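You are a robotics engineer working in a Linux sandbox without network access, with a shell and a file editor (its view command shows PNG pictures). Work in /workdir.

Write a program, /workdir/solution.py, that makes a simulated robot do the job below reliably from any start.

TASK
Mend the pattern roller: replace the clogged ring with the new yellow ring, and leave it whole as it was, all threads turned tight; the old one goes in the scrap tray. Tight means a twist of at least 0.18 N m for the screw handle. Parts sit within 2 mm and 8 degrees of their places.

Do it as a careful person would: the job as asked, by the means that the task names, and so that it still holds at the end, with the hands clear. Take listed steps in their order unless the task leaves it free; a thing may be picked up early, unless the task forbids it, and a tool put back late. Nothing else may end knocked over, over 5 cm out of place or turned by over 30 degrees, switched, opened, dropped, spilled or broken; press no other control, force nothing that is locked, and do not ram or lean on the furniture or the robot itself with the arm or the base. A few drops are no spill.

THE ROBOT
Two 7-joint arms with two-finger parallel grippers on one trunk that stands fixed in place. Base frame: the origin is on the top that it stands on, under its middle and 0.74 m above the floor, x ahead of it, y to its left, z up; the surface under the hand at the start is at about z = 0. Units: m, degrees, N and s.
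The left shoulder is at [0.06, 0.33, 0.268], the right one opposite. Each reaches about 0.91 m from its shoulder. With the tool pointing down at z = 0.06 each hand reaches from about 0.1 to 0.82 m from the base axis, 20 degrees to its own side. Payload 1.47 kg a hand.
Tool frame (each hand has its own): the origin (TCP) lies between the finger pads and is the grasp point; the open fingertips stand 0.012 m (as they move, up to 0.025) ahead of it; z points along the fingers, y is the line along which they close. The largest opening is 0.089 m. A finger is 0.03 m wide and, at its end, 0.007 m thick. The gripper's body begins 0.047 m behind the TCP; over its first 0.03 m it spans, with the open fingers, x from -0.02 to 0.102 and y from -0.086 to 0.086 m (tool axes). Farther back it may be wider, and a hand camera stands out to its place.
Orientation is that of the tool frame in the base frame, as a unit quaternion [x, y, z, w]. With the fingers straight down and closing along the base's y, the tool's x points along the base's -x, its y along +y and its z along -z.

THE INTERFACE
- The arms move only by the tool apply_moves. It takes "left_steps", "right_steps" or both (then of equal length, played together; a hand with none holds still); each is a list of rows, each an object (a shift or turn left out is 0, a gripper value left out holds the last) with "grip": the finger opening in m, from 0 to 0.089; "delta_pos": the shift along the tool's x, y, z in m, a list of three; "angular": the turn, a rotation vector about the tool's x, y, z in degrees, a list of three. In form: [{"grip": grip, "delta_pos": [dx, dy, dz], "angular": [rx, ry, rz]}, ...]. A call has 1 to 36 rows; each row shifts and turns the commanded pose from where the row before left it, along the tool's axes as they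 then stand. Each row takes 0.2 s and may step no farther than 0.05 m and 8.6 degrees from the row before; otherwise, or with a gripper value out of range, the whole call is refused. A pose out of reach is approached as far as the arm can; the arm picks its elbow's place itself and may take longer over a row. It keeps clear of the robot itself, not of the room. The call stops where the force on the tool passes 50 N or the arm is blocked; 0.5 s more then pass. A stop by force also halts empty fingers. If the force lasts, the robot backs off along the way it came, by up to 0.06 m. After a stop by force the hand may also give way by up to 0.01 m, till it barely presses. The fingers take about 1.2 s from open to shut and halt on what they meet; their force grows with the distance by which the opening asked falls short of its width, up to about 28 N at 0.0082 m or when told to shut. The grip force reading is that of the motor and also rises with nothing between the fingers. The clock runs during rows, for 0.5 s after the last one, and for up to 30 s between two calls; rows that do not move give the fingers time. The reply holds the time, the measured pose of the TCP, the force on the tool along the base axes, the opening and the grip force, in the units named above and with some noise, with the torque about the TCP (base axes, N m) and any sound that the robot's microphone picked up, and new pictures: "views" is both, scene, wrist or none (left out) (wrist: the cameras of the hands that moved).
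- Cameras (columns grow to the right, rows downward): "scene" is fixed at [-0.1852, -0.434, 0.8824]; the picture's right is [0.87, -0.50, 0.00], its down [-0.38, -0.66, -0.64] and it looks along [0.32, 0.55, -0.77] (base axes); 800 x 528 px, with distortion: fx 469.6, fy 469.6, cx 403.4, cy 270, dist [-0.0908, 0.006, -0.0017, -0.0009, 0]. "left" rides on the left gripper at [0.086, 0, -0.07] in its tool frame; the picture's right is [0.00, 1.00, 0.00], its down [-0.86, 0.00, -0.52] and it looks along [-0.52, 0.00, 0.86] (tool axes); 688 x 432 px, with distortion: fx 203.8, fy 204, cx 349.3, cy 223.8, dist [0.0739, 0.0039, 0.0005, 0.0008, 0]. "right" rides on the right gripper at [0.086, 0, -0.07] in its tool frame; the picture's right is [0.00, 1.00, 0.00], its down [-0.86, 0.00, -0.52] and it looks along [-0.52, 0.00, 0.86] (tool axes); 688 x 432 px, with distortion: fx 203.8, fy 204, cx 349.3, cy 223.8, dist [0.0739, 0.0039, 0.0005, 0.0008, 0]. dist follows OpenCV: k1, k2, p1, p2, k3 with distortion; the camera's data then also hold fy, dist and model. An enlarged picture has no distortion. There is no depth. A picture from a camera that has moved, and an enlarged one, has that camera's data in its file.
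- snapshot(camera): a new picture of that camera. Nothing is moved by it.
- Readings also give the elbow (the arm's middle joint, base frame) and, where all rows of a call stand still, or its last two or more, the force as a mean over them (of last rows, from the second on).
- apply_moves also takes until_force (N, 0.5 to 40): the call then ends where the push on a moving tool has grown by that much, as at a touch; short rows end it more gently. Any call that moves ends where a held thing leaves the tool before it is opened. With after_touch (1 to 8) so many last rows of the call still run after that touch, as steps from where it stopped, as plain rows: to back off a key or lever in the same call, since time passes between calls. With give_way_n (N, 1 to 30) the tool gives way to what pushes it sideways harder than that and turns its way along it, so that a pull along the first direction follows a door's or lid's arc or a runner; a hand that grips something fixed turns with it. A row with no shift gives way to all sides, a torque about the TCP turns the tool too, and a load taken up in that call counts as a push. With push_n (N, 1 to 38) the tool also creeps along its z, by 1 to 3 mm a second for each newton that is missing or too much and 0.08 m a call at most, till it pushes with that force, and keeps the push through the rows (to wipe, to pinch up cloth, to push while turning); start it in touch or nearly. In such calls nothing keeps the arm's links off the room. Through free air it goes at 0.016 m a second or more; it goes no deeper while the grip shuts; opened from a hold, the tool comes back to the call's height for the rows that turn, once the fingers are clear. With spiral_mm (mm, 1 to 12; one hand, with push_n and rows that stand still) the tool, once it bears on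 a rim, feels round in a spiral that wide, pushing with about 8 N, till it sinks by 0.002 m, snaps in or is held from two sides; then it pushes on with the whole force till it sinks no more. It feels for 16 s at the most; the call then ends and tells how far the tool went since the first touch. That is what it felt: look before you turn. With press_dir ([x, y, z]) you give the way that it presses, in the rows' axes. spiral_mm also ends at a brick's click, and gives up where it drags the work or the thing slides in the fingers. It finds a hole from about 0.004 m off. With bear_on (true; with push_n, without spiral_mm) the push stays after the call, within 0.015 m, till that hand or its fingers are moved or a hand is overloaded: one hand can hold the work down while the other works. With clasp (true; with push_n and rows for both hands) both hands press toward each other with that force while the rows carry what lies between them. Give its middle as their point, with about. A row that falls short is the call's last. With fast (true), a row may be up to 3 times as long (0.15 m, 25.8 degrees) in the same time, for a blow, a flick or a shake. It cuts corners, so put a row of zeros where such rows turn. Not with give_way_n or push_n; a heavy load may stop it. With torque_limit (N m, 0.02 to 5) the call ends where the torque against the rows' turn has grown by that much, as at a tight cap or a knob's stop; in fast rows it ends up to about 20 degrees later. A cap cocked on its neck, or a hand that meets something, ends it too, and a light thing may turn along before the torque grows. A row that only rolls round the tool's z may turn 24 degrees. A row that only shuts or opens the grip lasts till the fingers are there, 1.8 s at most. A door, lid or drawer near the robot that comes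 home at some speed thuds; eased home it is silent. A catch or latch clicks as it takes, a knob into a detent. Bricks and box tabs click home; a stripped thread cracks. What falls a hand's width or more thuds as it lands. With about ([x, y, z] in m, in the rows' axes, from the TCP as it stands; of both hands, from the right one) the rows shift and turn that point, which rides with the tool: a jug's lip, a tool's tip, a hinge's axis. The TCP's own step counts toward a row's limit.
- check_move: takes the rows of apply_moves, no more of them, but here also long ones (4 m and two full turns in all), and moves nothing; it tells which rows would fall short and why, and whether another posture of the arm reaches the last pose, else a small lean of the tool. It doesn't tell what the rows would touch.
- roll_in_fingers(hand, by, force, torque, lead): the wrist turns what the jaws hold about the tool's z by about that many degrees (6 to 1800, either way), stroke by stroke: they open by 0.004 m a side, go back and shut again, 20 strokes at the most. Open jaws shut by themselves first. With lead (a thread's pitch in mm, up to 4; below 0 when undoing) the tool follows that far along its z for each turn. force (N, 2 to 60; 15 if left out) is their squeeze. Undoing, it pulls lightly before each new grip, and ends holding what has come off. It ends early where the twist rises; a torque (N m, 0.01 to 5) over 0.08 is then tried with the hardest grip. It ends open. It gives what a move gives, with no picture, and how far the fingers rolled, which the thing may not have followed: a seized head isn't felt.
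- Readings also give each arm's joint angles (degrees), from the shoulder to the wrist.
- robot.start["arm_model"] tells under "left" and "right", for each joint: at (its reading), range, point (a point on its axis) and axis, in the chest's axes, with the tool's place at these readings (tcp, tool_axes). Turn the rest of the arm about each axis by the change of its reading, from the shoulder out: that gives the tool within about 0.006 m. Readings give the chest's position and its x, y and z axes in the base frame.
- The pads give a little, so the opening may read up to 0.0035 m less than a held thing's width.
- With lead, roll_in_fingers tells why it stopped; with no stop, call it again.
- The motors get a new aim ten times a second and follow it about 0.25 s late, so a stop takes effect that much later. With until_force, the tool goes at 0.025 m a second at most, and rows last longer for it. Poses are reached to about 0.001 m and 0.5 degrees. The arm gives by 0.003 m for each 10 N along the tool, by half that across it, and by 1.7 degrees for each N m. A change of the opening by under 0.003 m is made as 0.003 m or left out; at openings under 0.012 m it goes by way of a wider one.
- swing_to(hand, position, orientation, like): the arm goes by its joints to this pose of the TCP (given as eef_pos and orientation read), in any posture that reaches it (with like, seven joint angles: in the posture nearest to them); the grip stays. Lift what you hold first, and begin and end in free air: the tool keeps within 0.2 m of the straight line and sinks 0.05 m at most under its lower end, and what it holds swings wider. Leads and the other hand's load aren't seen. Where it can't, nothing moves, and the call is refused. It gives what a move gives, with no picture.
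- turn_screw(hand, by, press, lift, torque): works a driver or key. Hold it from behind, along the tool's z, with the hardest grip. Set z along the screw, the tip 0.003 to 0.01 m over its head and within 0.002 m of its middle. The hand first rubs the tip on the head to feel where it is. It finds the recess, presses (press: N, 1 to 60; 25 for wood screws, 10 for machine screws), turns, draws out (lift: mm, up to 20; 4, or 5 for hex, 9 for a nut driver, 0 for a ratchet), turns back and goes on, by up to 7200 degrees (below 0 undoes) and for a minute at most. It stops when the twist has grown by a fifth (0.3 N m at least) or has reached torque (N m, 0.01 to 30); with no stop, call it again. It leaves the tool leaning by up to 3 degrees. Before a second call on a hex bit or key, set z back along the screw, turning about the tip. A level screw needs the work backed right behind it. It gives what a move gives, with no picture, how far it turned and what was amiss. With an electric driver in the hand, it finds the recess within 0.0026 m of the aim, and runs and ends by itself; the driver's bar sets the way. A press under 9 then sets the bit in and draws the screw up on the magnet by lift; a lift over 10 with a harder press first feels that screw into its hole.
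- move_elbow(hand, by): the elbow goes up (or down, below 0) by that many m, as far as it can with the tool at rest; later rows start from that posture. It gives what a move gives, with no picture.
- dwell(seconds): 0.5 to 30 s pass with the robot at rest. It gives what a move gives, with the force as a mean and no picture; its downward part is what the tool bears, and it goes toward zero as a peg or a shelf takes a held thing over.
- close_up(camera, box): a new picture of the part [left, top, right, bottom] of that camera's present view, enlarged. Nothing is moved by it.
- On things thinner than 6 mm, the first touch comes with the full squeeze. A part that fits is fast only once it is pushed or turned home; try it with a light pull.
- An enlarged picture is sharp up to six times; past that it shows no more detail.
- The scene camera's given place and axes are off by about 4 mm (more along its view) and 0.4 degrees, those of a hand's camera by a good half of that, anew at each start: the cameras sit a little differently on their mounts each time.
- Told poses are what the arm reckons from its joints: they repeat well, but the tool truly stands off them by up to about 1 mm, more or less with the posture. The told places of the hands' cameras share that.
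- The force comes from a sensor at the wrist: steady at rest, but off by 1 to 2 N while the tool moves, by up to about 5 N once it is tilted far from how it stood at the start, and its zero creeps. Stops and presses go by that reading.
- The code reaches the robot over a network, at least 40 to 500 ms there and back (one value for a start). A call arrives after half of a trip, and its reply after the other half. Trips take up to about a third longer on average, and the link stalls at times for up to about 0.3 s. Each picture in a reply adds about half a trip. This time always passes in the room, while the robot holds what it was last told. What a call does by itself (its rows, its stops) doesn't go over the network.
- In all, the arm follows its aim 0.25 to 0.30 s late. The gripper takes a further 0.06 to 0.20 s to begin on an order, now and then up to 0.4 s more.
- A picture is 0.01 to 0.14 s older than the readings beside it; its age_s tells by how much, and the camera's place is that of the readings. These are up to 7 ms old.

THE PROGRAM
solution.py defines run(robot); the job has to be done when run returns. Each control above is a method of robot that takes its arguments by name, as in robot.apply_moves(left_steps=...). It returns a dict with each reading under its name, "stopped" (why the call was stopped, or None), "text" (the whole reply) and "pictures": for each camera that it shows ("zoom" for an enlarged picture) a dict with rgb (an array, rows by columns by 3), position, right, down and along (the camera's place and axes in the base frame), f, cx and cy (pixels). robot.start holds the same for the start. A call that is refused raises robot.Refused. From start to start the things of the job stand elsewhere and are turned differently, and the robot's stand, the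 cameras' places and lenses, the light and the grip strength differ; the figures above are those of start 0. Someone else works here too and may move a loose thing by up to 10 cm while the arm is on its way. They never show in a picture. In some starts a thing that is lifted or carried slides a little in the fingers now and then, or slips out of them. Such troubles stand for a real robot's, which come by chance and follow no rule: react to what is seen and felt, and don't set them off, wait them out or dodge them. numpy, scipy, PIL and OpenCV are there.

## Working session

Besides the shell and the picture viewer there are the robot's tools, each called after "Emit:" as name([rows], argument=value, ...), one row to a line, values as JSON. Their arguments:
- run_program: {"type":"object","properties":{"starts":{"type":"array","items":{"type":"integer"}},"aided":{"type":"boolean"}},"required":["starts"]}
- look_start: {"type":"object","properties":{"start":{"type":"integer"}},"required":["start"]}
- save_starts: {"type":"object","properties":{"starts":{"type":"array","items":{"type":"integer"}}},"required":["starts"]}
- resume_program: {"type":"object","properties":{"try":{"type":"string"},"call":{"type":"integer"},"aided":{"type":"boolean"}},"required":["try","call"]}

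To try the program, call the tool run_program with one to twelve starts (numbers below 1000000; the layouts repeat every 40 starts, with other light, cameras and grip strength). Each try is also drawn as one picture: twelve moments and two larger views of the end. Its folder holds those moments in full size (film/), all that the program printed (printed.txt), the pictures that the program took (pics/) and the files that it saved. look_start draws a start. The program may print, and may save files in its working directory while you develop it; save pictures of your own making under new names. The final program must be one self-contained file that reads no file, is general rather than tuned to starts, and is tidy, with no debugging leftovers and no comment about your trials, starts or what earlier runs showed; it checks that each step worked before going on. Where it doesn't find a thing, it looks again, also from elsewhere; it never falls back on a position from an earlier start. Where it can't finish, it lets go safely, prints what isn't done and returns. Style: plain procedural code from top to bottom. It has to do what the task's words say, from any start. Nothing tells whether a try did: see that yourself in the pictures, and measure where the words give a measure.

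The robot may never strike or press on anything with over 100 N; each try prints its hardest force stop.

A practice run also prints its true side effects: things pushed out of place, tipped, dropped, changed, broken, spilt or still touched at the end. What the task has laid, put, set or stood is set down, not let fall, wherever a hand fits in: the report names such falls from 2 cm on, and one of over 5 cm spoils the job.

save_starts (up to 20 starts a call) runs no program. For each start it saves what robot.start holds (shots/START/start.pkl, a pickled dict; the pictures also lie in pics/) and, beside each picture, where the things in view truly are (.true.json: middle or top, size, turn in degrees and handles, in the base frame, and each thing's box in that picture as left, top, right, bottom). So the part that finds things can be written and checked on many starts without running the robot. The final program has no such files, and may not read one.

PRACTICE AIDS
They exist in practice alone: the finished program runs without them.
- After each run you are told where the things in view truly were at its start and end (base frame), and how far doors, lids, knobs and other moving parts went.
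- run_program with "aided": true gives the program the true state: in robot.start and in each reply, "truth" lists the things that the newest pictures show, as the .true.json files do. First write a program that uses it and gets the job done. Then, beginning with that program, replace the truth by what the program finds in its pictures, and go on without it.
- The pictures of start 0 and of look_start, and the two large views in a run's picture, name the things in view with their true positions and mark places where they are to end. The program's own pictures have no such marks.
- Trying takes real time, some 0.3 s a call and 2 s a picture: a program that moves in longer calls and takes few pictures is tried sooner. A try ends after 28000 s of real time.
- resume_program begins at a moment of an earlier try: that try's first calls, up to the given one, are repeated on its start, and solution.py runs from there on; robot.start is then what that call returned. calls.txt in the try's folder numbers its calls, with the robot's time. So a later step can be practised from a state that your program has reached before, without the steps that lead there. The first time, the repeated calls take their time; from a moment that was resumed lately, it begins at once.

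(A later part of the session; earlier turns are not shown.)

```bash
cd /workdir && cat src/e_job.py
```

```text
# ---------------------------------------------------------------- looking

def corrected(job, picture):
    """A hand camera's picture, with the camera at its measured place."""
    view = dict(picture, table=job['tint'].get(job['hand']))
    view['position'] = picture['position'] + tool(job)[1] @ job['mount'][job['hand']]
    return view


def glance(job):
    move(job, [here(job)], rest=1)
    return corrected(job, job['robot'].snapshot(camera=job['hand'])['pictures'][job['hand']])


def close_look(job, point, half):
    """An enlarged picture of what lies within half of a point."""
    move(job, [here(job)], rest=1)
    position, axes = tool(job)
    lens, (start_position, start_axes) = job['robot'].start['pictures'][job['hand']], job['first'][job['hand']]
    then = start_position + start_axes @ axes.T @ (point - position)
    (u, v), (rows, columns) = project(lens, then), lens['rgb'].shape[:2]
    high = np.clip(half * lens['f'] / ((then - lens['position']) @ lens['along']), rows / 12, rows / 2)
    wide = high * columns / rows
    u, v = np.clip(u, wide, columns - wide), np.clip(v, high, rows - high)
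    box = [int(round(edge)) for edge in (u - wide, v - high, u + wide, v + high)]
    view = corrected(job, job['robot'].close_up(camera=job['hand'], box=box)['pictures']['zoom'])
    keep(job, view, point)  #DBG
    return view


def overviews(job):
    """Pictures of the table from above: first from a row of places, then also from a second row."""
    views = []
    if route(job, np.array([0.165, 0, 0.33, 180 * job['side'], 0])) is None:
        dbg(job, 'dead end', reading(job, 'joint angles'))  #DBG
        use_hand(job, job['hand'])
    for x, tilt, sides in ((0.165, 0, (-0.12, -0.04, 0.04, 0.12)), (0.235, 20, (0.21, 0.08, -0.05, -0.18))):
        for y in sides:
            way = route(job, np.array([x, y * job['side'], 0.33, 180 * job['side'], tilt]))
            if way is not None:
                follow(job, way)
                views.append(glance(job))
        if len(views) > 1:
            job['tint'][job['hand']] = table_tint(views)
            for view in views:
                view['table'] = job['tint'][job['hand']]
            yield views


def near(places, reach):
    """The cells of the grid within reach of any of these places."""
    return np.any([np.linalg.norm((GRID - place)[..., :2], axis=-1) < reach for place in places], axis=0)


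def seek(job, views, name, where, least, fallen=False):
    """Enters a part at the free cell that is most like it; gives whether that was like enough."""
    from_tray = box_gap(GRID, (*job['tray'], 0.06, 0.05, 0.02))
    where = where & ~near(job['loose'].values(), 0.028) & (from_tray > 0.012 if name == 'red ring' else True)
    score, ground = peak(agreed([likeness(view, name, fallen) for view in views]) * where)
    if score > least:
        job['loose'][name] = ground + 0.004 * UP * (box_gap(ground, (*job['tray'], 0.06, 0.05, 0.02)) < 0)
    dbg(job, 'find', name, fallen, round(score, 2), ground[:2], least, name=name)  #DBG
    return score > least


def find_parts(job, views, before):
    """Enters where the parts are, given their former places or None; gives whether all of them show plainly.

    One that does not is taken to be hidden where it was, till a close look rules that out.
    Only then does a faint likeness count, or that of a fallen handle."""
    for name in before:
        job['loose'].pop(name, None)
    free = (room_gap(job, GRID + 0.012 * UP, ['tray']) > 0) & (abs(GRID[..., 1]) < 0.4)
    moved = [name for name, place in before.items() if place is None or not seek(job, views, name, free & near([place], 0.015), 0.5)]
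    unseen = [name for name in moved if not seek(job, views, name, free, 0.5 if name == 'handle' else 0.75)]
    for name in unseen:
        if before[name] is not None and job['posture'][name] == UPRIGHT:
            job['loose'][name] = before[name]
        else:
            seek(job, views, name, free & ~near(job['ruled_out'], 0.015), 0.5, fallen=name == 'handle')
    return not unseen


def rule_out(job, name):
    job['ruled_out'].append(job['loose'].pop(name))


def survey(job):
    """Finds the roller, the tray, the yellow ring, the leaflets and the bare table."""
    for views in overviews(job):
        job['axis'], job['tray'] = find_roller(views), find_tray(views)
        if job['axis'] is None or job['tray'] is None:
            continue
        job['leaflets'] = find_leaflets(views, job['axis'])
        bare = agreed([plan(view, paint(view, 'table'), 0.0) for view in views]) > 0.6
        job['bare'] = ndimage.distance_transform_edt(~ndimage.binary_opening(~bare, iterations=2)) * CELL
        find_parts(job, views, {'yellow ring': None})
        if job['loose']:
            return
    raise Trouble('the roller, the yellow ring and the tray were not all found')


def off_spindle(job):
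    """The parts that should lie about."""
    return [name for name in PARTS if name not in job['stack'] and (job['held'] is None or name != job['held'][0])]


def look_over(job):
    """Finds the tray and the loose parts anew. Gives the pictures."""
    views, before = [], {name: job['loose'].get(name) for name in off_spindle(job)}
    for views in overviews(job):
        tray = find_tray(views)
        job['tray'] = tray or job['tray']
        if find_parts(job, views, before) and tray:
            break
    return views


def calibrate(job):
    """Looks at the handle from several sides, which gives its axis and yaw and the camera's true place."""
    foot, yaw, reach, swing_by = job['axis'] + PARTS['handle']['seat'] * UP, 0.0, 0.016, 45
    equations, values, yaws = [], [], []
    for view_yaw, ahead, aside in ((165, 0, 0), (130, -0.07, 0.045), (85, 0.025, 0), (40, -0.07, -0.045), (-10, 0, 0)):
        view_yaw *= job['side']
        place = foot + ahead * bearing(view_yaw) + aside * bearing(view_yaw + 90 * job['side'])
        way = route(job, np.array([*place[:2], 0.255, view_yaw, 0]))
        if way is None:
            dbg(job, 'cal unreachable', view_yaw)  #DBG
            continue
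        follow(job, way)
        view = close_look(job, foot + 0.025 * UP, 0.05)
        _, seen, axes = fit(view, 'roller', foot, turned(UP, yaw), np.eye(3)[:2] * reach, UP, swing_by)
        score, seen, axes = fit(view, 'roller', seen, axes, np.eye(3) * [0.006, 0.006, 0.009], UP, 6)
        log(job, 'cal', round(score, 2), seen * 1000)  #DBG
        if score < CLEAR:
            continue
        foot, yaw = np.array([*seen[:2], foot[2]]), np.degrees(np.arctan2(axes[1, 0], axes[0, 0]))
        reach, swing_by = 0.012, 6
        ray = seen + 0.02 * UP - view['position']
        across = np.eye(3) - 0.85 * np.outer(ray, ray) / (ray @ ray)
        equations.append(across @ np.column_stack([np.eye(3)[:, :2], -tool(job)[1]]))
        values.append(across @ (seen - foot[2] * UP))
        yaws.append(yaw)
    if len(yaws) < 3:
        raise Trouble('the handle could not be made out')
    solution = np.linalg.lstsq(np.vstack(equations), np.hstack(values), rcond=None)[0]
    dbg(job, 'calibrated', solution * 1000, 'res', abs(np.vstack(equations) @ solution - np.hstack(values)).max() * 1000, np.ptp(yaws))  #DBG
    job['axis'] = np.array([*solution[:2], 0])
    job['mount'][job['hand']] = job['mount'][job['hand']] + solution[2:]
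    job['yaw']['handle'] = float(np.median(yaws))


def frame_of(name, ground, yaw, posture):
    """The foot and axes of a part that rests on this point."""
    part, (roll, lean) = PARTS[name], posture
    foot = ground + np.sin(np.radians(lean)) * (part['radius'] * UP - part['height'] / 2 * bearing(yaw))
    return foot, turned(bearing(yaw + 90), lean) @ turned(UP, yaw + roll)


def measure(job, name, ground, reach, postures=(UPRIGHT,)):
    """The place, yaw and posture of a part that should rest within reach of ground, or None."""
    part = PARTS[name]
    view = close_look(job, ground + part['height'] * 0.6 * UP, part['height'] / 2 + 0.022 + reach)
    fits = []
    for roll, lean in postures:
        swing_by = 180 if lean else 45 * (name == 'handle')
        foot, axes = frame_of(name, ground, 0, (roll, lean))
        score, foot, axes = fit(view, part['form'], foot, axes, np.eye(3)[:2] * reach, UP, swing_by)
        x, y, _ = axes[:, 2] if lean else axes[:, 0]
        yaw = np.degrees(np.arctan2(y, x))
        fits.append((score, foot - frame_of(name, np.zeros(3), yaw, (roll, lean))[0], yaw, (roll, lean)))
    best = max(fits, key=lambda one: one[0])
    log(job, 'measure', name, np.array([one[0] for one in fits]), best[1] * 1000, round(best[2]), name=name)  #DBG
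    return best[1:] if best[0] >= CLEAR else None


def examine_handle(job):
    """Looks from above whether the loose handle stands or has fallen over, and how; gives False if it is not made out."""
    name = 'handle'
    ground = job['loose'][name]
    for aside in (0, -0.07, 0.07):
        way = route(job, np.array([0.165, np.clip(ground[1], -0.1, 0.1) + aside, 0.3, 180 * job['side'], 0]))
        if way is not None:
            follow(job, way)
            found = measure(job, name, ground, 0.02, [UPRIGHT] + FALLEN)
            if found is not None:
                job['loose'][name], job['yaw'][name], job['posture'][name] = found
                if found[2] != UPRIGHT: dbg(job, 'FALLEN', name, found[0], found[1], found[2], name=name)  #DBG
                return True
    return False


def on_spindle(job, name):
    """Whether the part is seen at its place on the spindle, from just above it."""
    slack = THREAD_LENGTH / 2 * (name == 'handle')
    found = measure(job, name, seat_of(job, name) - slack * UP, 0.003 + slack)
    if found is not None and name == 'handle':
        job['yaw'][name] = found[1]
    elif found is not None:
        job['axis'][:2] += (found[0] - job['axis'])[:2] / 4
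    return found is not None


def look_at_spindle(job, name):
    """Whether the part is seen at its place on the spindle from any of three sides."""
    hover = np.array([*job['axis'][:2], hover_for(name), 0, 0])
    for yaw in (150, 90, 30):
        go_to_spindle(job, lambda yaw: hover + [0, 0, 0, yaw, 0], yaws_near(job, yaw * job['side']), hover[2])
        if on_spindle(job, name):
            return True
    return False


def measure_load(job):
    """Enters where the held part now sits in the fingers; gives how far it leans, in degrees."""
    move(job, [here(job)], rest=2)
    name, offset = job['held']
    part, (position, axes) = PARTS[name], tool(job)
    foot, upright = position + axes @ offset, turned(UP, here(job)[3])
    share = float(reading(job, 'width')) / part['width']
    squeezed = upright * [1, min(1, share), 1]
    rolls = range(0, 90, 15) if name == 'handle' and share > 1.02 else [0]
    view = close_look(job, foot + part['height'] * 0.7 * UP, 0.042)
    shifts = [0.012 * upright[:, 0], 0.0015 * upright[:, 1], 0.012 * UP]
    sight = (foot + part['height'] * UP - view['position']) @ upright
    face_on = name != 'handle' and abs(sight[0] / sight[2]) < 0.35     # a disc seen so does not show its lean
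    fits = [fit(view, part['form'], foot, squeezed @ turned(UP, roll), shifts, upright[:, 1], 18 * (not face_on)) for roll in rolls]
    score, seen, part_axes = max(fits, key=lambda one: one[0])
    lean = np.degrees(np.arcsin(part_axes[:, 2] @ upright[:, 0]))
    log(job, 'load', name, round(score, 2), (seen - foot) @ upright * 1000, round(lean, 1), 'ac 0 al 0', 'nominal', foot * 1000, 'yaw', here(job)[3], name=name)  #DBG
    if score < CLEAR:
        return 90.0
    # The picture is sure across the line of sight and unsure along it; a part slides down far sooner than sideways.
    sureness = (np.eye(3) - 0.96 * np.outer(sight, sight) / (sight @ sight)) / 0.0005 ** 2
    slide = np.linalg.solve(sureness + np.diag(np.array([0.0007, 0.0001, 0.005]) ** -2), sureness @ ((seen - foot) @ upright))
    if np.linalg.norm(slide) > 0.003: dbg(job, 'SLID', name, round(score, 2), slide * 1000, round(lean, 1), 'nominal', foot * 1000, name=name)  #DBG
    job['held'] = name, offset + axes.T @ upright @ slide
    return abs(lean)


# ---------------------------------------------------------------- handling the parts

def seat_of(job, name):
    """Where a part's foot comes to rest on the spindle; the handle's before it is screwed down."""
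    return job['axis'] + (PARTS[name]['seat'] + THREAD_LENGTH * (name == 'handle')) * UP


def opening_for(name):
    return PARTS[name]['width'] + 0.016


def lean_for(posture, turn, tilt):
    """The further tilt that sets upright a part gripped at this tilt and turned so against the hand; None if none does."""
    lean = posture[1] * round(np.cos(np.radians(turn)))
    return lean if posture == UPRIGHT or (lean < 0 and tilt + lean > -100) else None


def close_on(job, name, foot, turn=0):
    """Shuts the fingers on the part at foot, which is turned so against the hand."""
    width = set_jaws(job, 0.0)
    tilt = min(TILTS, key=lambda tilt: abs(tilt - here(job)[4]))
    if not -0.0065 < width - PARTS[name]['width'] < (0.036 if turn or job['posture'][name] != UPRIGHT else 0.0025):
        set_jaws(job, max(opening_for(name), min(width + 0.008, 0.088)))
        raise Trouble('the fingers did not close on the ' + name)
    position, axes = tool(job)
    job['held'], job['tilt'], job['turn'] = (name, axes.T @ (foot - position)), tilt, turn
    job['lean'] = lean_for(job['posture'][name], turn, tilt)


def release_opening(job):
    return max(opening_for(job['held'][0]), float(reading(job, 'width')) + 0.014)


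def let_go(job, rise):
    """Opens the fingers and lifts them off the part."""
    set_jaws(job, release_opening(job))
    job['held'] = None
    move(job, [raised(here(job), rise)], step=0.02)


def touch_down(job, low, force):
    """Goes down to this pose or to a touch, with a raised elbow if the arm falls short; gives how far above it the hand is."""
    start = here(job)
    for _ in range(2):
        was = reading(job, 'elbow')[2], reading(job, 'joint angles')[3]  #DBG
        touched = move(job, [low], step=0.005, rest=1, until_force=force)
        log(job, 'DOWN', round(was[0], 2), round(was[1]), round(reading(job, 'elbow')[2], 2), round(miss(job, low)[0] * 1000, 1), bool(touched), low)  #DBG
        if touched or miss(job, low)[0] < 0.004:
            break
        dbg(job, 'SHORT', low, reading(job, 'joint angles'))  #DBG
        resync(job)
        move(job, [start], step=0.015)
        call(job, 'move_elbow', hand=job['hand'], by=0.4)
        resync(job)
        settle(job, start)
    check_hold(job)
    return here(job)[2] - low[2]


def load_pose(job, foot, yaw):
    """The pose that brings the held part's foot to this place, with the part upright."""
    tilt = job['tilt'] + job['lean']
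    return np.array([*(foot - attitude(yaw, tilt) @ job['held'][1]), yaw, tilt])


def resting_pose(job, ground, yaw):
    """The pose that brings the held part to rest on this point, the way it stood or lay before."""
    name, offset = job['held']
< truncated lines 310-492 >
...: entry[0]):
        way = route(job, raised(grasp['pose'], 0.06), way_back(job, grasp['pose']))
        if way is not None:
            return dict(grasp, way=way)
        if name == 'handle': log(job, '  no way', grasp['pose'][3:])  #DBG
    return None


def pick_up(job, name):
    """Takes a loose part from the table; gives False if this hand cannot get at it."""
    set_jaws(job, opening_for(name))
    for _ in range(3):
        grasp = plan_grasp(job, name)
        if grasp is None:
            return False
        if grasp['pose'][4] != (DEEP_TILT if name == 'yellow ring' else 0) or grasp['lean'] != 0 or grasp['turn']: dbg(job, 'odd grasp', name, grasp['pose'], grasp['lean'])  #DBG
        follow(job, grasp['way'], **grasp['care'])
        (yaw, tilt), twist = grasp['pose'][3:], 0.0
        found = measure(job, name, job['loose'][name], 0.012, [job['posture'][name]])
        if found is None and job['posture'][name] == UPRIGHT:
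            rule_out(job, name)
            raise Trouble('the ' + name + ' is no longer where it was')
        if found is not None:
            twist = (found[1] - yaw - grasp['turn'] + 45) % 90 - 45 if name == 'handle' else 0.0
            job['loose'][name], job['yaw'][name] = found[0], yaw + grasp['turn'] + twist
        if abs(twist) < 8:
            break
    grasp = loose_grasp(job, name, yaw + twist, tilt)
    if grasp['opening'] > opening_for(name):
        set_jaws(job, grasp['opening'])
    settle(job, raised(grasp['pose'], 0.045))
    if touch_down(job, grasp['pose'], 5) > 0.002:
        raise Trouble('the fingers did not get round the ' + name)
    close_on(job, name, grasp['foot'], grasp['turn'])
    del job['loose'][name]
    move(job, [raised(grasp['pose'], 0.04)], step=0.015, rest=3)
    check_hold(job)
    return True


def hand_over(job, name):
    """The other hand moves a part that the working hand cannot get at to a free spot."""
    use_hand(job, 'left' if job['worker'] == 'right' else 'right')
    if not pick_up(job, name):
        if job['least_gap'] == NARROW:
            rule_out(job, name)
        raise Trouble('neither hand can get at the ' + name)
    set_aside(job)
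    use_hand(job, job['worker'])
    if job['posture'][name] != UPRIGHT:
        examine_handle(job)


def lowest_over_spindle(job, yaw, shift=0):
    """The pose that puts the held part a little below its seat, or as low as the palm may come over the tip."""
    seated = load_pose(job, seat_of(job, job['held'][0]) + shift, yaw)
    fingers = attitude(*seated[3:])[:, 2]
    room = (job['axis'] + SPINDLE_TOP * UP - seated[:3]) @ fingers + PALM - 0.004
    return raised(seated, max(-0.004, room / min(fingers[2], -0.1)))


def feel_onto_spindle(job):
    """Lowers the held part over the spindle; where it meets the tip, it is lifted and tried a little aside."""
    name = job['held'][0]
    if job['lean'] is None:
        raise Trouble('the ' + name + ' has to be laid where it can be taken better')
    hover = load_pose(job, (SPINDLE_TOP + 0.018) * UP, 0)[2]
    go_to_spindle(job, lambda yaw: lowest_over_spindle(job, yaw), spindle_yaws(job, job['tilt'] + job['lean']), hover)
    if measure_load(job) > 7:
        raise Trouble('the ' + name + ' sits askew in the fingers')
    yaw = here(job)[3]
    hops = [(0, 0)] + [(0.0018, d) for d in (0, 180, 60, 240, 120, 300)]
    hops += [(0.0036, d) for d in (0, 180, 90, 270, 45, 225, 135, 315)]
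    for distance, direction in hops:
        low = lowest_over_spindle(job, yaw, distance * bearing(yaw + direction))
        settle(job, raised(low, hover - low[2]))
        above = touch_down(job, low, 4)
        log(job, 'threaded', name, round(above * 1000, 1), rest_load(job)[0], name=name)  #DBG
        if above < (0.007 if name == 'handle' else 0.018):
            return
        dbg(job, 'MISSED', name, round(above * 1000, 1), name=name)  #DBG
        move(job, [raised(here(job), hover - here(job)[2])], step=0.008, until_force=12)
        check_hold(job)
        if name == 'handle':
            measure_load(job)
    raise Trouble('the ' + name + ' does not go onto the spindle')


def thread_on(job):
    """Puts the held part on the spindle and sees that it is there; if it will not go, it is put down for a new grasp."""
    name = job['held'][0]
    try:
        feel_onto_spindle(job)
    except Trouble:
        if job['held'] is not None:
            set_aside(job)
        raise
    job['stack'].add(name)
    job['posture'][name] = UPRIGHT
    let_go(job, hover_for(name) - here(job)[2])
    if job['lean']:
        use_hand(job, job['hand'])
    if (job['lean'] or not on_spindle(job, name)) and not look_at_spindle(job, name):
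        job['stack'].remove(name)
        raise Trouble('the ' + name + ' is not seen on the spindle')


# ---------------------------------------------------------------- the screw handle

def roll(job, by, rise=0.0, turn=22.0, **options):
    """Turns the upright hand about the spindle, counter-clockwise from above."""
    start = here(job) * [1, 1, 1, 1, 0]
    return move(job, [start, start + [0, 0, rise, by, 0]], turn=turn, **options)


def new_grip(job, by):
    """Lets go of the handle, turns the hand by a multiple of a quarter turn, and grips again."""
    set_jaws(job, opening_for('handle'))
    roll(job, by, rest=1)
    if abs(set_jaws(job, 0.0) - PARTS['handle']['width']) > 0.003:
        raise Trouble('the fingers did not close on the flats of the handle')


def grip_handle(job, foot, sense):
    """Grips the handle on the spindle where the wrist has the widest sweep in this sense; gives that sweep."""
    set_jaws(job, opening_for('handle'))
    for span in (180, 90):
        middle = job['yaw']['handle'] + span / 2
        for yaw in yaws_near(job, middle + 90 * round((90 * job['side'] - middle) / 90), 90):
            low, end = (grasp_pose('handle', foot, yaw + sign * span / 2, 0) for sign in (-sense, sense))
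            if clearance(job, between(low, [end], 1, 10), 0.04, ['roller']) < 0.008:
                continue
            way = route(job, raised(low, 0.06), [low, end, raised(end, 0.04)])
            if way is None:
                continue
            follow(job, way)
            settle(job, raised(low, 0.05))
            if touch_down(job, low, 6) > 0.002:
                raise Trouble('the fingers did not get round the handle')
            new_grip(job, 0)
            return span
    raise Trouble('the hand cannot turn the handle')


def unscrew(job):
    """Turns the handle till it is free, and lifts it off."""
    span = grip_handle(job, job['axis'] + PARTS['handle']['seat'] * UP, 1)
    free_height = here(job)[2] + THREAD_LENGTH
    roll(job, 10, turn=2)
    roll(job, span - 10, PITCH * span / 360)
    for _ in range(round(7 * 360 / span)):
        new_grip(job, -span)
        roll(job, span, min(PITCH * span / 360, free_height - here(job)[2]))
    set_jaws(job, opening_for('handle'))
    empty = rest_load(job)[0][2]
    resync(job)
    close_on(job, 'handle', seat_of(job, 'handle'))
    move(job, [raised(here(job), 0.009)], step=0.003, until_force=8)
    weight = empty - rest_load(job)[0][2]
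    dbg(job, 'handle weighs', weight, span, name='handle')  #DBG
    if weight > 1.4:
        touch_down(job, raised(here(job), -0.009), 6)
        let_go(job, 0.06)
        raise Trouble('the handle is still on its thread')
    job['stack'].remove('handle')
    move(job, [raised(here(job), 0.015)], step=0.005, until_force=8)
    check_hold(job)


def screw_tight(job):
    """Turns the handle down its thread, slowly near the end, and then by small steps till it is tight."""
    span = grip_handle(job, seat_of(job, 'handle'), -1)
    seated_height, last_yaw = here(job)[2] - THREAD_LENGTH, here(job)[3] - span
    free_twist, twists, small_steps = rest_load(job)[1][2], [0.0] * 3, 0
    for _ in range(150):
        if here(job)[3] < last_yaw + 3:
            new_grip(job, span)
        yaw = here(job)[3]
        if small_steps:
            roll(job, -3)
            twists = twists[1:] + [rest_load(job)[1][2] - free_twist]
            small_steps = small_steps - 1 if np.median(twists) < 0.08 else 8
            log(job, '  tighten', job['screwed'], twists[-1], float(reading(job, 'width')), name='handle')  #DBG
        else:
            drop = min(PITCH * (yaw - last_yaw) / 360, here(job)[2] - seated_height)
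            far_to_go = job['screwed'] + span < 5.6 * 360
            small_steps = 8 * bool(roll(job, last_yaw - yaw, -drop, 22 if far_to_go else 3, torque_limit=0.1))
        job['screwed'] += yaw - here(job)[3]
        if np.median(twists) > TIGHT or job['screwed'] > 10 * 360:
            break
    set_jaws(job, opening_for('handle'))
    move(job, [raised(here(job), 0.07)], step=0.02)
    print('The handle took', round(job['screwed'] / 360, 1), 'turns and a twist of', round(float(np.median(twists)), 2), 'N m.')
    if np.median(twists) <= TIGHT:
        raise Trouble('the handle does not get tight')
    if job['screwed'] < 4.5 * 360:
        raise Trouble('the handle binds before it is home')


# ---------------------------------------------------------------- the job

def place_of(job, name):
    if job['held'] is not None and job['held'][0] == name:
        return 'hand'
    if name in job['stack']:
        return 'spindle'
    if name not in job['loose']:
        return None
    return 'tray' if job['loose'][name][2] else 'table'


def recover(job, name, afresh):
    """After a step went wrong: gets the hand clear, if asked in a fresh posture, and finds out where everything is."""
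    resync(job)
    if job['held'] is None:
        set_jaws(job, max(opening_for(name), min(float(reading(job, 'width')), 0.088)))
    move(job, [raised(here(job), 0.05)], step=0.01, until_force=12)
    if job['held'] is None and job['hand'] != job['worker']:
        use_hand(job, job['worker'])
    elif afresh:
        use_hand(job, job['hand'])
    look_over(job)
    covered = any(PARTS[other]['seat'] >= PARTS[name]['seat'] for other in job['stack'] if other != name)
    if place_of(job, name) == 'hand' or (name in job['loose'] and (name != 'handle' or examine_handle(job))) or covered:
        return
    job['stack'].add(name)
    if look_at_spindle(job, name):
        job['loose'].pop(name, None)
        job['posture'][name] = UPRIGHT
    else:
        job['stack'].remove(name)


def take(job, name):
    """Gets a part into the working hand, from the spindle or from where it lies."""
    if name == 'handle' and name in job['stack']:
        unscrew(job)
    elif name in job['stack']:
        pull_off(job, name)
    elif name not in job['loose']:
        raise Trouble('the ' + name + ' is not to be seen')
    elif not pick_up(job, name):
        hand_over(job, name)
        if not pick_up(job, name):
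            raise Trouble('the ' + name + ' is out of reach')


def bring(job, name, goal):
    """Takes a part to the table, the tray or the spindle; the handle is screwed tight there."""
    for attempt in range(9):
        job['least_gap'] = ROOMY if attempt < 2 else NARROW
        try:
            if attempt:
                recover(job, name, attempt % 3 == 0)
            if place_of(job, name) not in (goal, 'hand'):
                take(job, name)
            if place_of(job, name) == 'hand':
                {'table': set_aside, 'tray': scrap, 'spindle': thread_on}[goal](job)
            if (name, goal) == ('handle', 'spindle'):
                screw_tight(job)
            return
        except (Trouble, job['robot'].Refused) as trouble:
            print('Looking again:', trouble)
            dbg(job, '   at', job['read']['clock'], here(job), job['read']['stopped'], name=name)  #DBG
    raise Trouble('the ' + name + ' could not be brought to the ' + goal)


def check_result(job):
    """Looks from above whether the rings show in their order and the clogged one lies in the tray."""
    views = look_over(job)
    if place_of(job, 'clogged ring') != 'tray':
        bring(job, 'clogged ring', 'tray')
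        views = look_over(job)
    at_axis = np.linalg.norm(GRID - job['axis'], axis=-1) < 0.004
    for name in ('yellow ring', 'blue ring', 'red ring'):
        part = PARTS[name]
        shown = max((facing_side(view, part['colour'], part['seat'] + 0.007, 0.023)[at_axis].max() for view in views), default=0)
        log(job, 'shows', name, shown)  #DBG
        if shown < 0.5:
            raise Trouble('the ' + name + ' does not show at its place in the roller')


def give_up(job):
    """Puts down what the hand holds, opens it and takes it up and away from the work."""
    resync(job)
    if job['held'] is not None:
        try:
            set_aside(job)
        except (Trouble, job['robot'].Refused):
            move(job, [raised(here(job), 0.02 - here(job)[2])], step=0.005, until_force=3)
    set_jaws(job, min(float(reading(job, 'width')) + 0.016, 0.088))
    move(job, [raised(here(job), max(0.0, 0.33 - here(job)[2]))], until_force=15)


def prepare(job):
    """Finds everything, chooses the working hand and measures the roller; if that fails, the other hand looks."""
    for looker in ('right', 'left', 'right'):
        try:
            use_hand(job, looker)
            survey(job)
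            job['worker'] = 'right' if job['axis'][1] > 0 else 'left'
            if job['worker'] != looker:
                use_hand(job, job['worker'])
                look_over(job)
            calibrate(job)
            job['yellow_grasp'] = plan_grasp(job, 'yellow ring') if 'yellow ring' in job['loose'] else None
            return
        except (Trouble, job['robot'].Refused) as trouble:
            print('Looking again:', trouble)
    raise Trouble('the work could not be made out')


def run(robot):
    job = dict(robot=robot, read=dict(robot.start), aim={}, pose={}, first={}, mount={}, tint={}, parked=set(),
               held=None, axis=None, tray=None, leaflets=[], loose={}, ruled_out=[], yaw={}, screwed=0.0, least_gap=ROOMY,
               posture=dict.fromkeys(PARTS, UPRIGHT), stack=set(PARTS) - {'yellow ring'})
    for job['hand'], job['side'] in SIDES.items():
        job['pose'][job['hand']] = np.array([0, 0, 0, 180.0 * job['side'], 0])
        job['mount'][job['hand']] = np.zeros(3)
        job['first'][job['hand']] = tool(job)
        resync(job)
    above = ['handle', 'red ring', 'upper spacer', 'blue ring', 'lower spacer']
    steps = [(name, 'table') for name in above] + [('clogged ring', 'tray')]
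    steps += [(name, 'spindle') for name in ['yellow ring'] + above[::-1]]
    try:
        prepare(job)
        while steps:
            bring(job, *steps[0])
            steps.pop(0)
        check_result(job)
        print('The roller is mended: the yellow ring is in, the handle is tight, the clogged ring is in the tray.')
    except (Trouble, robot.Refused) as trouble:
        print('Stopped:', trouble)
        for name, goal in steps:
            print('Not done:', name, 'to the', goal)
        give_up(job)
```

```bash
cd /workdir && sed -n 255,345p runs/052_start110/calls.txt | cut -c1-220 | paste - - - ; ls runs/052_start110 runs/052_start110/pics | head -80; cat mkres.sh; cat src/z_dbg.py
```

```text
255 442.3 s check_move	256 442.5 s check_move	257 442.8 s check_move
258 443.0 s check_move	259 443.2 s check_move	260 443.4 s check_move
261 443.6 s check_move	262 443.9 s check_move	263 444.1 s check_move
264 444.3 s check_move	265 444.5 s check_move	266 444.8 s check_move
267 445.0 s check_move	268 445.2 s check_move	269 445.4 s check_move
270 445.6 s check_move	271 445.9 s check_move	272 446.1 s check_move
273 446.3 s check_move	274 446.6 s check_move	275 446.8 s check_move
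276 447.0 s check_move	277 447.2 s check_move	278 447.4 s check_move
279 447.6 s check_move	280 447.9 s check_move	281 448.1 s check_move
282 448.3 s check_move	283 448.6 s check_move	284 448.8 s check_move
285 449.0 s check_move	286 449.2 s check_move	287 449.4 s check_move
288 449.6 s check_move	289 449.9 s check_move	290 450.1 s check_move
291 450.3 s check_move	292 450.5 s check_move	293 450.8 s check_move
294 451.0 s check_move	295 451.2 s check_move	296 451.4 s check_move
297 451.6 s check_move	298 451.8 s check_move	299 452.0 s check_move
300 452.2 s check_move	301 452.4 s check_move	302 452.6 s check_move
303 452.8 s check_move	304 453.1 s check_move	305 453.3 s check_move
306 453.5 s check_move	307 453.7 s check_move	308 453.9 s check_move
309 454.2 s check_move	310 454.4 s check_move	311 454.6 s check_move
312 454.8 s check_move	313 455.1 s check_move	314 455.3 s check_move
315 455.5 s check_move	316 455.7 s check_move	317 456.0 s check_move
318 456.2 s check_move	319 456.4 s check_move	320 456.6 s check_move
321 456.8 s check_move	322 457.0 s check_move	323 457.2 s check_move
324 457.5 s check_move	325 457.7 s check_move	326 457.9 s check_move
327 458.1 s check_move	328 458.3 s check_move	329 458.5 s check_move
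330 458.7 s check_move	331 459.0 s check_move	332 459.2 s check_move
333 459.4 s check_move	334 459.6 s check_move	335 460.6 s apply_moves
336 462.3 s apply_moves	337 463.2 s apply_moves	338 463.4 s check_move
339 463.6 s check_move	340 463.9 s check_move	341 464.8 s apply_moves
342 466.5 s apply_moves	343 467.4 s apply_moves	344 467.7 s check_move
345 467.9 s check_move		
runs/052_start110:
calls.txt
film
film.png
pics
printed.txt
solution.py

runs/052_start110/pics:
000_left.json
000_left.png
000_right.json
000_right.png
000_scene.json
000_scene.png
016_right.json
016_right.png
021_right.json
021_right.png
026_right.json
026_right.png
030_right.json
030_right.png
035_zoom.json
035_zoom.png
040_zoom.json
040_zoom.png
045_zoom.json
045_zoom.png
050_zoom.json
050_zoom.png
055_zoom.json
055_zoom.png
156_zoom.json
156_zoom.png
166_zoom.json
166_zoom.png
176_zoom.json
176_zoom.png
186_zoom.json
186_zoom.png
199_zoom.json
199_zoom.png
209_zoom.json
209_zoom.png
222_zoom.json
222_zoom.png
232_zoom.json
232_zoom.png
243_zoom.json
243_zoom.png
252_zoom.json
252_zoom.png
264_right.json
264_right.png
267_zoom.json
267_zoom.png
#!/bin/sh
# mkres.sh START TESTFILE
cd /workdir
python3 - $1 <<'EOP'
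import pickle, sys, numpy as np
s=pickle.load(open('/workdir/shots/%s/start.pkl'%sys.argv[1],'rb'))
pics={h:{k:(np.asarray(v).tolist() if not isinstance(v,(str,dict)) else v) for k,v in s['pictures'][h].items() if k!='rgb'} for h in ('left','right')}
rd={k:v for k,v in s.items() if k not in ('pictures','text','arm_model','truth')}
open('/tmp/st.py','w').write('\nARM = '+repr(s['arm_model'])+'\nPICS = '+repr(pics)+'\nRD = '+repr(rd)+'''
def resumed(robot, axis, worker='right', yaw=100.0):
    now = dict(robot.start)
    robot.start['arm_model'] = ARM
    robot.start['pictures'] = {h: dict({k: (np.array(v) if isinstance(v, list) else v) for k, v in p.items()}, rgb=np.zeros((432, 688, 3), np.uint8)) for h, p in PICS.items()}
    job = dict(robot=robot, read=dict(RD), aim={}, pose={}, first={}, mount={}, tint={}, parked=set(SIDES) - {worker}, ruled_out=[],
               held=None, axis=np.array([*axis, 0.]), tray=None, leaflets=[], loose={}, yaw={'handle': 60.}, screwed=0.0, least_gap=ROOMY,
               posture=dict.fromkeys(PARTS, UPRIGHT), stack=set(), worker=worker, yellow_grasp=None)
    for job['hand'], job['side'] in SIDES.items():
        job['first'][job['hand']] = tool(job)
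    job['read'].update(now)
    for job['hand'], job['side'] in sorted(SIDES.items(), key=lambda a: a[0] == worker):
        job['pose'][job['hand']] = np.array([0, 0, 0, yaw * job['side'], 0])
        job['mount'][job['hand']] = np.zeros(3)
        resync(job)
    return job
def map_room(job):
    views = look_over(job)
    job['leaflets'] = find_leaflets(views, job['axis'])
    bare = agreed([plan(view, paint(view, 'table'), 0.0) for view in views]) > 0.6
    job['bare'] = ndimage.distance_transform_edt(~ndimage.binary_opening(~bare, iterations=2)) * CELL
''')
EOP
./build.sh; cat /tmp/st.py $2 >> solution.py

np.set_printoptions(precision=3, suppress=True, linewidth=200)
TRUTH = {}
def note(reply):
    for t in reply.get('truth') or []:
        if 'centre' in t:
            key = t['name']
            if key == 'spacer':
                TRUTH.setdefault('spacers', {})[round(reply.get('clock', 0) or 0, 3), tuple(t['centre'])] = t
            TRUTH[key] = t
    if reply.get('truth'):
        TRUTH['now'] = reply['truth']
def text_of(job, args, name):
    out = ' '.join(str(round(a, 3)) if isinstance(a, (float, np.floating)) else str(a) for a in args)
    if name and 'now' in TRUTH:
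        key = 'spacer' if 'spacer' in name else 'screw handle' if name == 'handle' else name
        out += ' | ' + ' '.join(f"{t['centre']} y{t['yaw']} t{t['tilt']}" for t in TRUTH['now'] if t['name'] == key and not (key == 'spacer' and abs(t['centre'][2] - 0.084) < 0.002))
    return out
def log(job, *args, name=None):
    with open('log.txt', 'a') as f:
        f.write(f"{job['read']['clock']:.0f}s #{job['robot'].count} " + text_of(job, args, name) + '\n')
def dbg(job, *args, name=None):
    log(job, *args, name=name)
    if args[0] not in QUIET:
        print(text_of(job, args, name))
QUIET = ('odd grasp', 'in', '  tighten', 'find', 'calibrated', 'handle weighs')
def keep(job, view, point):
    import pickle
    with open('views.pkl', 'ab') as f:
        pickle.dump(dict(view={k: v for k, v in view.items() if k != 'rgb'}, png=cv2.imencode('.png', view['rgb'])[1], point=point, tool=tool(job), held=job['held'],
                         truth=TRUTH.get('now'), stack=set(job['stack']), clock=job['read']['clock'], pose=here(job), width=float(reading(job, 'width'))), f)
class Spy:
    def __init__(self, robot):
        self.robot, self.start, self.Refused, self.count = robot, robot.start, robot.Refused, 0
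    def __getattr__(self, control):
        def go(**kw):
            reply = getattr(self.robot, control)(**kw)
            self.count += 1
            note(reply)
            low = min(reply.get(h + '_elbow', [0, 0, 1])[2] for h in SIDES)
            if low < 0.3:
                with open('log.txt', 'a') as f:
                    f.write(f"{reply['clock']:.0f}s #{self.count} ELBOW {low} {reply['left_eef_pos']} {reply['right_eef_pos']} {reply['left_elbow']} {reply['right_elbow']}\n")
            return reply
        return go
real_run = run
def run(robot):
    real_run(Spy(robot))
```

```bash
cd /workdir && sed -n 205,258p runs/052_start110/calls.txt | cut -c1-220 | paste - - - ; head -3 runs/052_start110/calls.txt; wc -l runs/052_start110/calls.txt; sed -n 300,495p src/e_job.py
```

```text
205 382.9 s close_up	206 384.6 s apply_moves	207 387.1 s apply_moves
208 388.8 s apply_moves	209 390.2 s apply_moves	210 392.0 s apply_moves
211 392.2 s check_move	212 395.6 s apply_moves	213 396.8 s apply_moves
214 397.0 s close_up	215 398.5 s apply_moves	216 399.9 s apply_moves
217 401.2 s apply_moves	218 402.6 s apply_moves	219 407.7 s apply_moves
220 409.7 s apply_moves	221 414.6 s apply_moves	222 414.8 s check_move
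223 418.0 s apply_moves	224 419.2 s apply_moves	225 419.4 s snapshot
226 420.9 s apply_moves	227 422.1 s apply_moves	228 422.3 s close_up
229 423.7 s apply_moves	230 424.6 s apply_moves	231 425.8 s apply_moves
232 426.9 s move_elbow	233 428.2 s apply_moves	234 429.6 s apply_moves
235 430.9 s apply_moves	236 432.3 s apply_moves	237 434.7 s apply_moves
238 436.5 s apply_moves	239 437.6 s apply_moves	240 439.0 s apply_moves
241 439.3 s check_move	242 439.6 s check_move	243 439.8 s check_move
244 440.0 s check_move	245 440.2 s check_move	246 440.4 s check_move
247 440.6 s check_move	248 440.8 s check_move	249 441.0 s check_move
250 441.3 s check_move	251 441.5 s check_move	252 441.7 s check_move
253 441.9 s check_move	254 442.1 s check_move	255 442.3 s check_move
256 442.5 s check_move	257 442.8 s check_move	258 443.0 s check_move
1 0.1 s check_move
2 4.8 s apply_moves
3 9.3 s swing_to
381 runs/052_start110/calls.txt

def load_pose(job, foot, yaw):
    """The pose that brings the held part's foot to this place, with the part upright."""
    tilt = job['tilt'] + job['lean']
    return np.array([*(foot - attitude(yaw, tilt) @ job['held'][1]), yaw, tilt])


def resting_pose(job, ground, yaw):
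    """The pose that brings the held part to rest on this point, the way it stood or lay before."""
    name, offset = job['held']
    foot, _ = frame_of(name, ground, yaw + job['turn'], job['posture'][name])
    return np.array([*(foot - attitude(yaw, job['tilt']) @ offset), yaw, job['tilt']])


def yaws_near(job, yaw, every=15):
    """The yaws within the wrist's range, nearest first."""
    yaws = [y for y in yaw + np.arange(-360, 361, every) if -60 <= y * job['side'] <= 225]
    return sorted(yaws, key=lambda y: abs(y - yaw))


def spindle_yaws(job, tilt):
    """The yaws for work at the spindle; those that keep the wrist on the arm's own side come first."""
    return yaws_near(job, (150 if tilt == 0 else 110 if tilt > 0 else -45) * job['side'])


def hover_for(name):
    """A height of the TCP at which the fingers clear the spindle with this part on it."""
    return 0.255 if name == 'handle' else 0.222


def go_to_spindle(job, pose_at, yaws, hover):
    """Goes to hover over the spindle, at the first yaw at which the hand can go down to pose_at(yaw)."""
    for yaw in yaws:
        low = pose_at(yaw)
        top = raised(low, hover - low[2])
        if clearance(job, between(top, [low], 0.02, 1), 0.064, ['roller']) > 0.008:
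            way = route(job, top, [low])
            if way is not None:
                follow(job, way)
                return
    raise Trouble('the hand cannot get to the spindle')


def pull_off(job, name):
    """Draws the top ring or spacer off the spindle."""
    tilt = DEEP_TILT if PARTS[name]['seat'] < 0.1 else 0
    set_jaws(job, opening_for(name))
    go_to_spindle(job, lambda yaw: grasp_pose(name, seat_of(job, name), yaw, tilt), spindle_yaws(job, tilt), hover_for(name))
    on_spindle(job, name)
    low = grasp_pose(name, seat_of(job, name), here(job)[3], tilt)
    settle(job, raised(low, hover_for(name) - low[2]))
    if touch_down(job, low, 8) > 0.002:
        raise Trouble('the fingers did not get round the ' + name)
    close_on(job, name, seat_of(job, name))
    job['stack'].remove(name)
    move(job, [raised(low, SPINDLE_TOP + 0.02 - PARTS[name]['seat'])], step=0.008, until_force=12)
    check_hold(job)


def way_back(job, low):
    """Down to a pose at the table and back over the work: a test that the arm is not led into a dead end."""
    middle = job['axis'][:2] if job['hand'] == job['worker'] else (0.2, 0.0)
    return [low, raised(low, 0.26 - low[2]), np.array([*middle, 0.26, 150 * job['side'], 0])]


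def places_for(job):
    """Spots of bare table for the held part, the near and roomy ones first, each with a pose that stands it there."""
    name = job['held'][0]
    spots, bare = GRID[::4, ::4].reshape(-1, 3), job['bare'][::4, ::4].ravel()
    reach, from_other_arm = (np.linalg.norm(spots[:, :2] - [0.06, y * SIDES[job['worker']]], axis=1) for y in (-0.33, 0.33))
    room = np.minimum(room_gap(job, spots + 0.005 * UP), bare)
    if 'yellow ring' in job['loose'] and job['yellow_grasp'] is not None:
        balls = hand_balls(opening_for('yellow ring') + 0.01)
        hand = placed(balls, [job['yellow_grasp']['pose']])[0]
        room = np.minimum(room, (post_gap(hand - spots[:, None], np.zeros(3), 0, bulk(job, name)[1]) - balls[:, 3]).min(1))
        room = np.minimum(room, np.linalg.norm(spots - job['loose']['yellow ring'], axis=1) - 0.04)
    room -= bulk(job, name)[0]
    fallen = job['posture'][name] != UPRIGHT
    cost = (abs(np.linalg.norm(spots - job['axis'], axis=1) - (0.22 if fallen else 0.12))
            - 7 * np.minimum(room, 0.07 if fallen else 0.032) + 3 * np.maximum(0.3 - reach, 0)
            + 2 * np.maximum(0.15 - spots[:, 0], 0) + 6 * np.maximum(0.17 - from_other_arm, 0))
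    good = (room > 0.008) & (reach > 0.235) & (reach < 0.57) & (spots[:, 0] > 0.04) & (abs(spots[:, 1]) < 0.38)
    yaws = yaws_near(job, 150 * job['side'], 30)
    if fallen:
        yaws.sort(key=lambda yaw: -bearing(yaw + job['turn']) @ bearing(-60 * SIDES[job['worker']]))
    for index in np.argsort(cost):
        if not good[index]:
            continue
        lows = [resting_pose(job, spots[index], yaw) for yaw in yaws]
        lows = [low for low in lows if clearance(job, [raised(low, z) for z in (0, 0.03, 0.07)], release_opening(job)) > 0.008]
        for low in lows[:2]:
            yield spots[index], low
        good &= np.linalg.norm(spots - spots[index], axis=1) > (0.03 if lows else 0.01)


def set_down(job, ground):
    """Lowers the held part onto what lies at the height of ground, and lets go."""
    name = job['held'][0]
    if job['posture'][name] == UPRIGHT:
        measure_load(job)
    low = resting_pose(job, ground, here(job)[3])
    move(job, [raised(low, 0.03)], step=0.02)
    check_hold(job)
    above = touch_down(job, raised(low, -0.012), 3) - 0.012
    log(job, 'set down', name, round(above * 1000, 1), name=name)  #DBG
    if above > 0.008:
        raise Trouble('something is in the way of the ' + name)
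    job['loose'][name], job['yaw'][name] = ground, here(job)[3] + job['turn']
    let_go(job, 0.06)


def raising_grasps(job, spot, top):
    """How many ways the working hand has to set upright a handle that lies on this spot with its top at this bearing."""
    if bearing(top) @ bearing(-60 * SIDES[job['worker']]) < 0.5:
        return 0
    return sum(clearance(job, [grasp_pose('blue ring', spot, top + 180, tilt)], 0.04) > 0.008 for tilt in (0, DEEP_TILT))


def set_aside(job):
    """Puts the held part on a free spot of the table."""
    places = itertools.islice(places_for(job), 30)
    if job['posture'][job['held'][0]] != UPRIGHT:
        places = sorted(places, key=lambda place: -raising_grasps(job, place[0], place[1][3] + job['turn']))
    for spot, low in places:
        way = route(job, raised(low, 0.07), way_back(job, low))
        if way is not None:
            follow(job, way)
            set_down(job, spot)
            return
    raise Trouble('there is no free spot for the ' + job['held'][0])


def tray_below(job):
    """Whether the tray's floor shows red on either side of the held ring, between the fingers."""
    view, (position, axes) = glance(job), tool(job)
    floor = GRID[box_gap(GRID, (*job['tray'], 0.05, 0.04, 1)) < 0] + 0.012 * UP
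    sights = (floor - view['position']) / np.linalg.norm(floor - view['position'], axis=1, keepdims=True)
    ring = position + axes @ job['held'][1] + 0.012 * UP - view['position']
    seen = (np.linalg.norm(np.cross(sights, ring), axis=1) > 0.029) & (abs((floor - position) @ axes[:, 1]) < 0.025)
    log(job, 'tray red', seen.sum(), sample(paint(view, 'red'), project(view, floor))[seen].mean() if seen.any() else None)  #DBG
    return seen.sum() < 20 or sample(paint(view, 'red'), project(view, floor[seen])).mean() > 0.4


def scrap(job):
    """Sets the held ring down in the tray."""
    x, y, _ = job['tray']
    for shift in (0, 0.012, 0.02):
        spot = np.array([x, y, 0.004]) + shift * bearing(45 * job['side'])
        for yaw in yaws_near(job, 165 * job['side']):
            low = resting_pose(job, spot, yaw)
            if clearance(job, [low, raised(low, 0.06)], 0.064, ['tray']) < 0.008:
                continue
            way = route(job, raised(low, 0.07), [low])
            if way is None:
                continue
            follow(job, way)
            if not tray_below(job):
                raise Trouble('the tray is no longer where it was')
            set_down(job, spot)
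            return
    raise Trouble('the tray is out of reach')


def loose_grasp(job, name, yaw, tilt):
    """A grasp of a loose part: the hand's pose and opening, the part's foot, and its turn and lean against the hand."""
    ground, posture = job['loose'][name], job['posture'][name]
    turn = 45 * round((job['yaw'][name] - yaw) / 45) % (90 if posture == UPRIGHT else 360) if name == 'handle' else 0
    grasp = dict(foot=frame_of(name, ground, yaw + turn, posture)[0], turn=turn, lean=lean_for(posture, turn, tilt))
    if grasp['lean'] is None:
        # Good only for moving the fallen handle: end to end, or across the shaft from the collar's side.
        middle = ground + 0.008 * bearing(yaw) * np.cos(np.radians(turn))
        return dict(grasp, pose=grasp_pose('blue ring', middle, yaw, tilt), opening=0.07 if turn % 180 else 0.048)
    position = grasp_pose(name, np.zeros(3), yaw, tilt + grasp['lean'])[:3]
    position = grasp['foot'] + turned(bearing(yaw + 90), grasp['lean']) @ position
    lowest = ground[2] + 0.0018 + np.abs(attitude(yaw, tilt)[2]) @ [0.015, 0, fingertip(PARTS[name]['width'])]
    return dict(grasp, pose=np.array([*position[:2], max(position[2], lowest), yaw, tilt]), opening=opening_for(name))


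def plan_grasp(job, name):
    """The best grasp of a loose part that this hand can reach, with the way to just above it; or None."""
    ignore, fallen = [name] + ['tray'] * bool(job['loose'][name][2]), job['posture'][name] != UPRIGHT
    yaws = yaws_near(job, job['yaw'].get(name, 135 * job['side']), 90 if fallen else 45 if name == 'handle' else 15)
    ranked = []
    for tilt, yaw in itertools.product(TILTS, yaws):
        grasp = loose_grasp(job, name, yaw, tilt)
        gap = clearance(job, [raised(grasp['pose'], z) for z in (0, 0.025, 0.05, 0.1)], grasp['opening'], ignore)
        if gap > job['least_gap']:
            best_tilt = DEEP_TILT if name == 'yellow ring' or grasp['lean'] else 0
            room = min(gap, 0.005 if name in job['yaw'] else 0.01)
            rank = -min(gap, ROOMY), grasp['lean'] is None, grasp['turn'] % 90, tilt != best_tilt, TILTS.index(tilt), -room
            ranked.append((rank, dict(grasp, care={} if gap > ROOMY else {'until_force': 6})))
        elif name == 'handle': log(job, '  tight', grasp['pose'][3:], round(gap, 3))  #DBG
    for _, grasp in sorted(ranked, key=lambda entry: entry[0]):
        way = route(job, raised(grasp['pose'], 0.06), way_back(job, grasp['pose']))
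        if way is not None:
            return dict(grasp, way=way)
```

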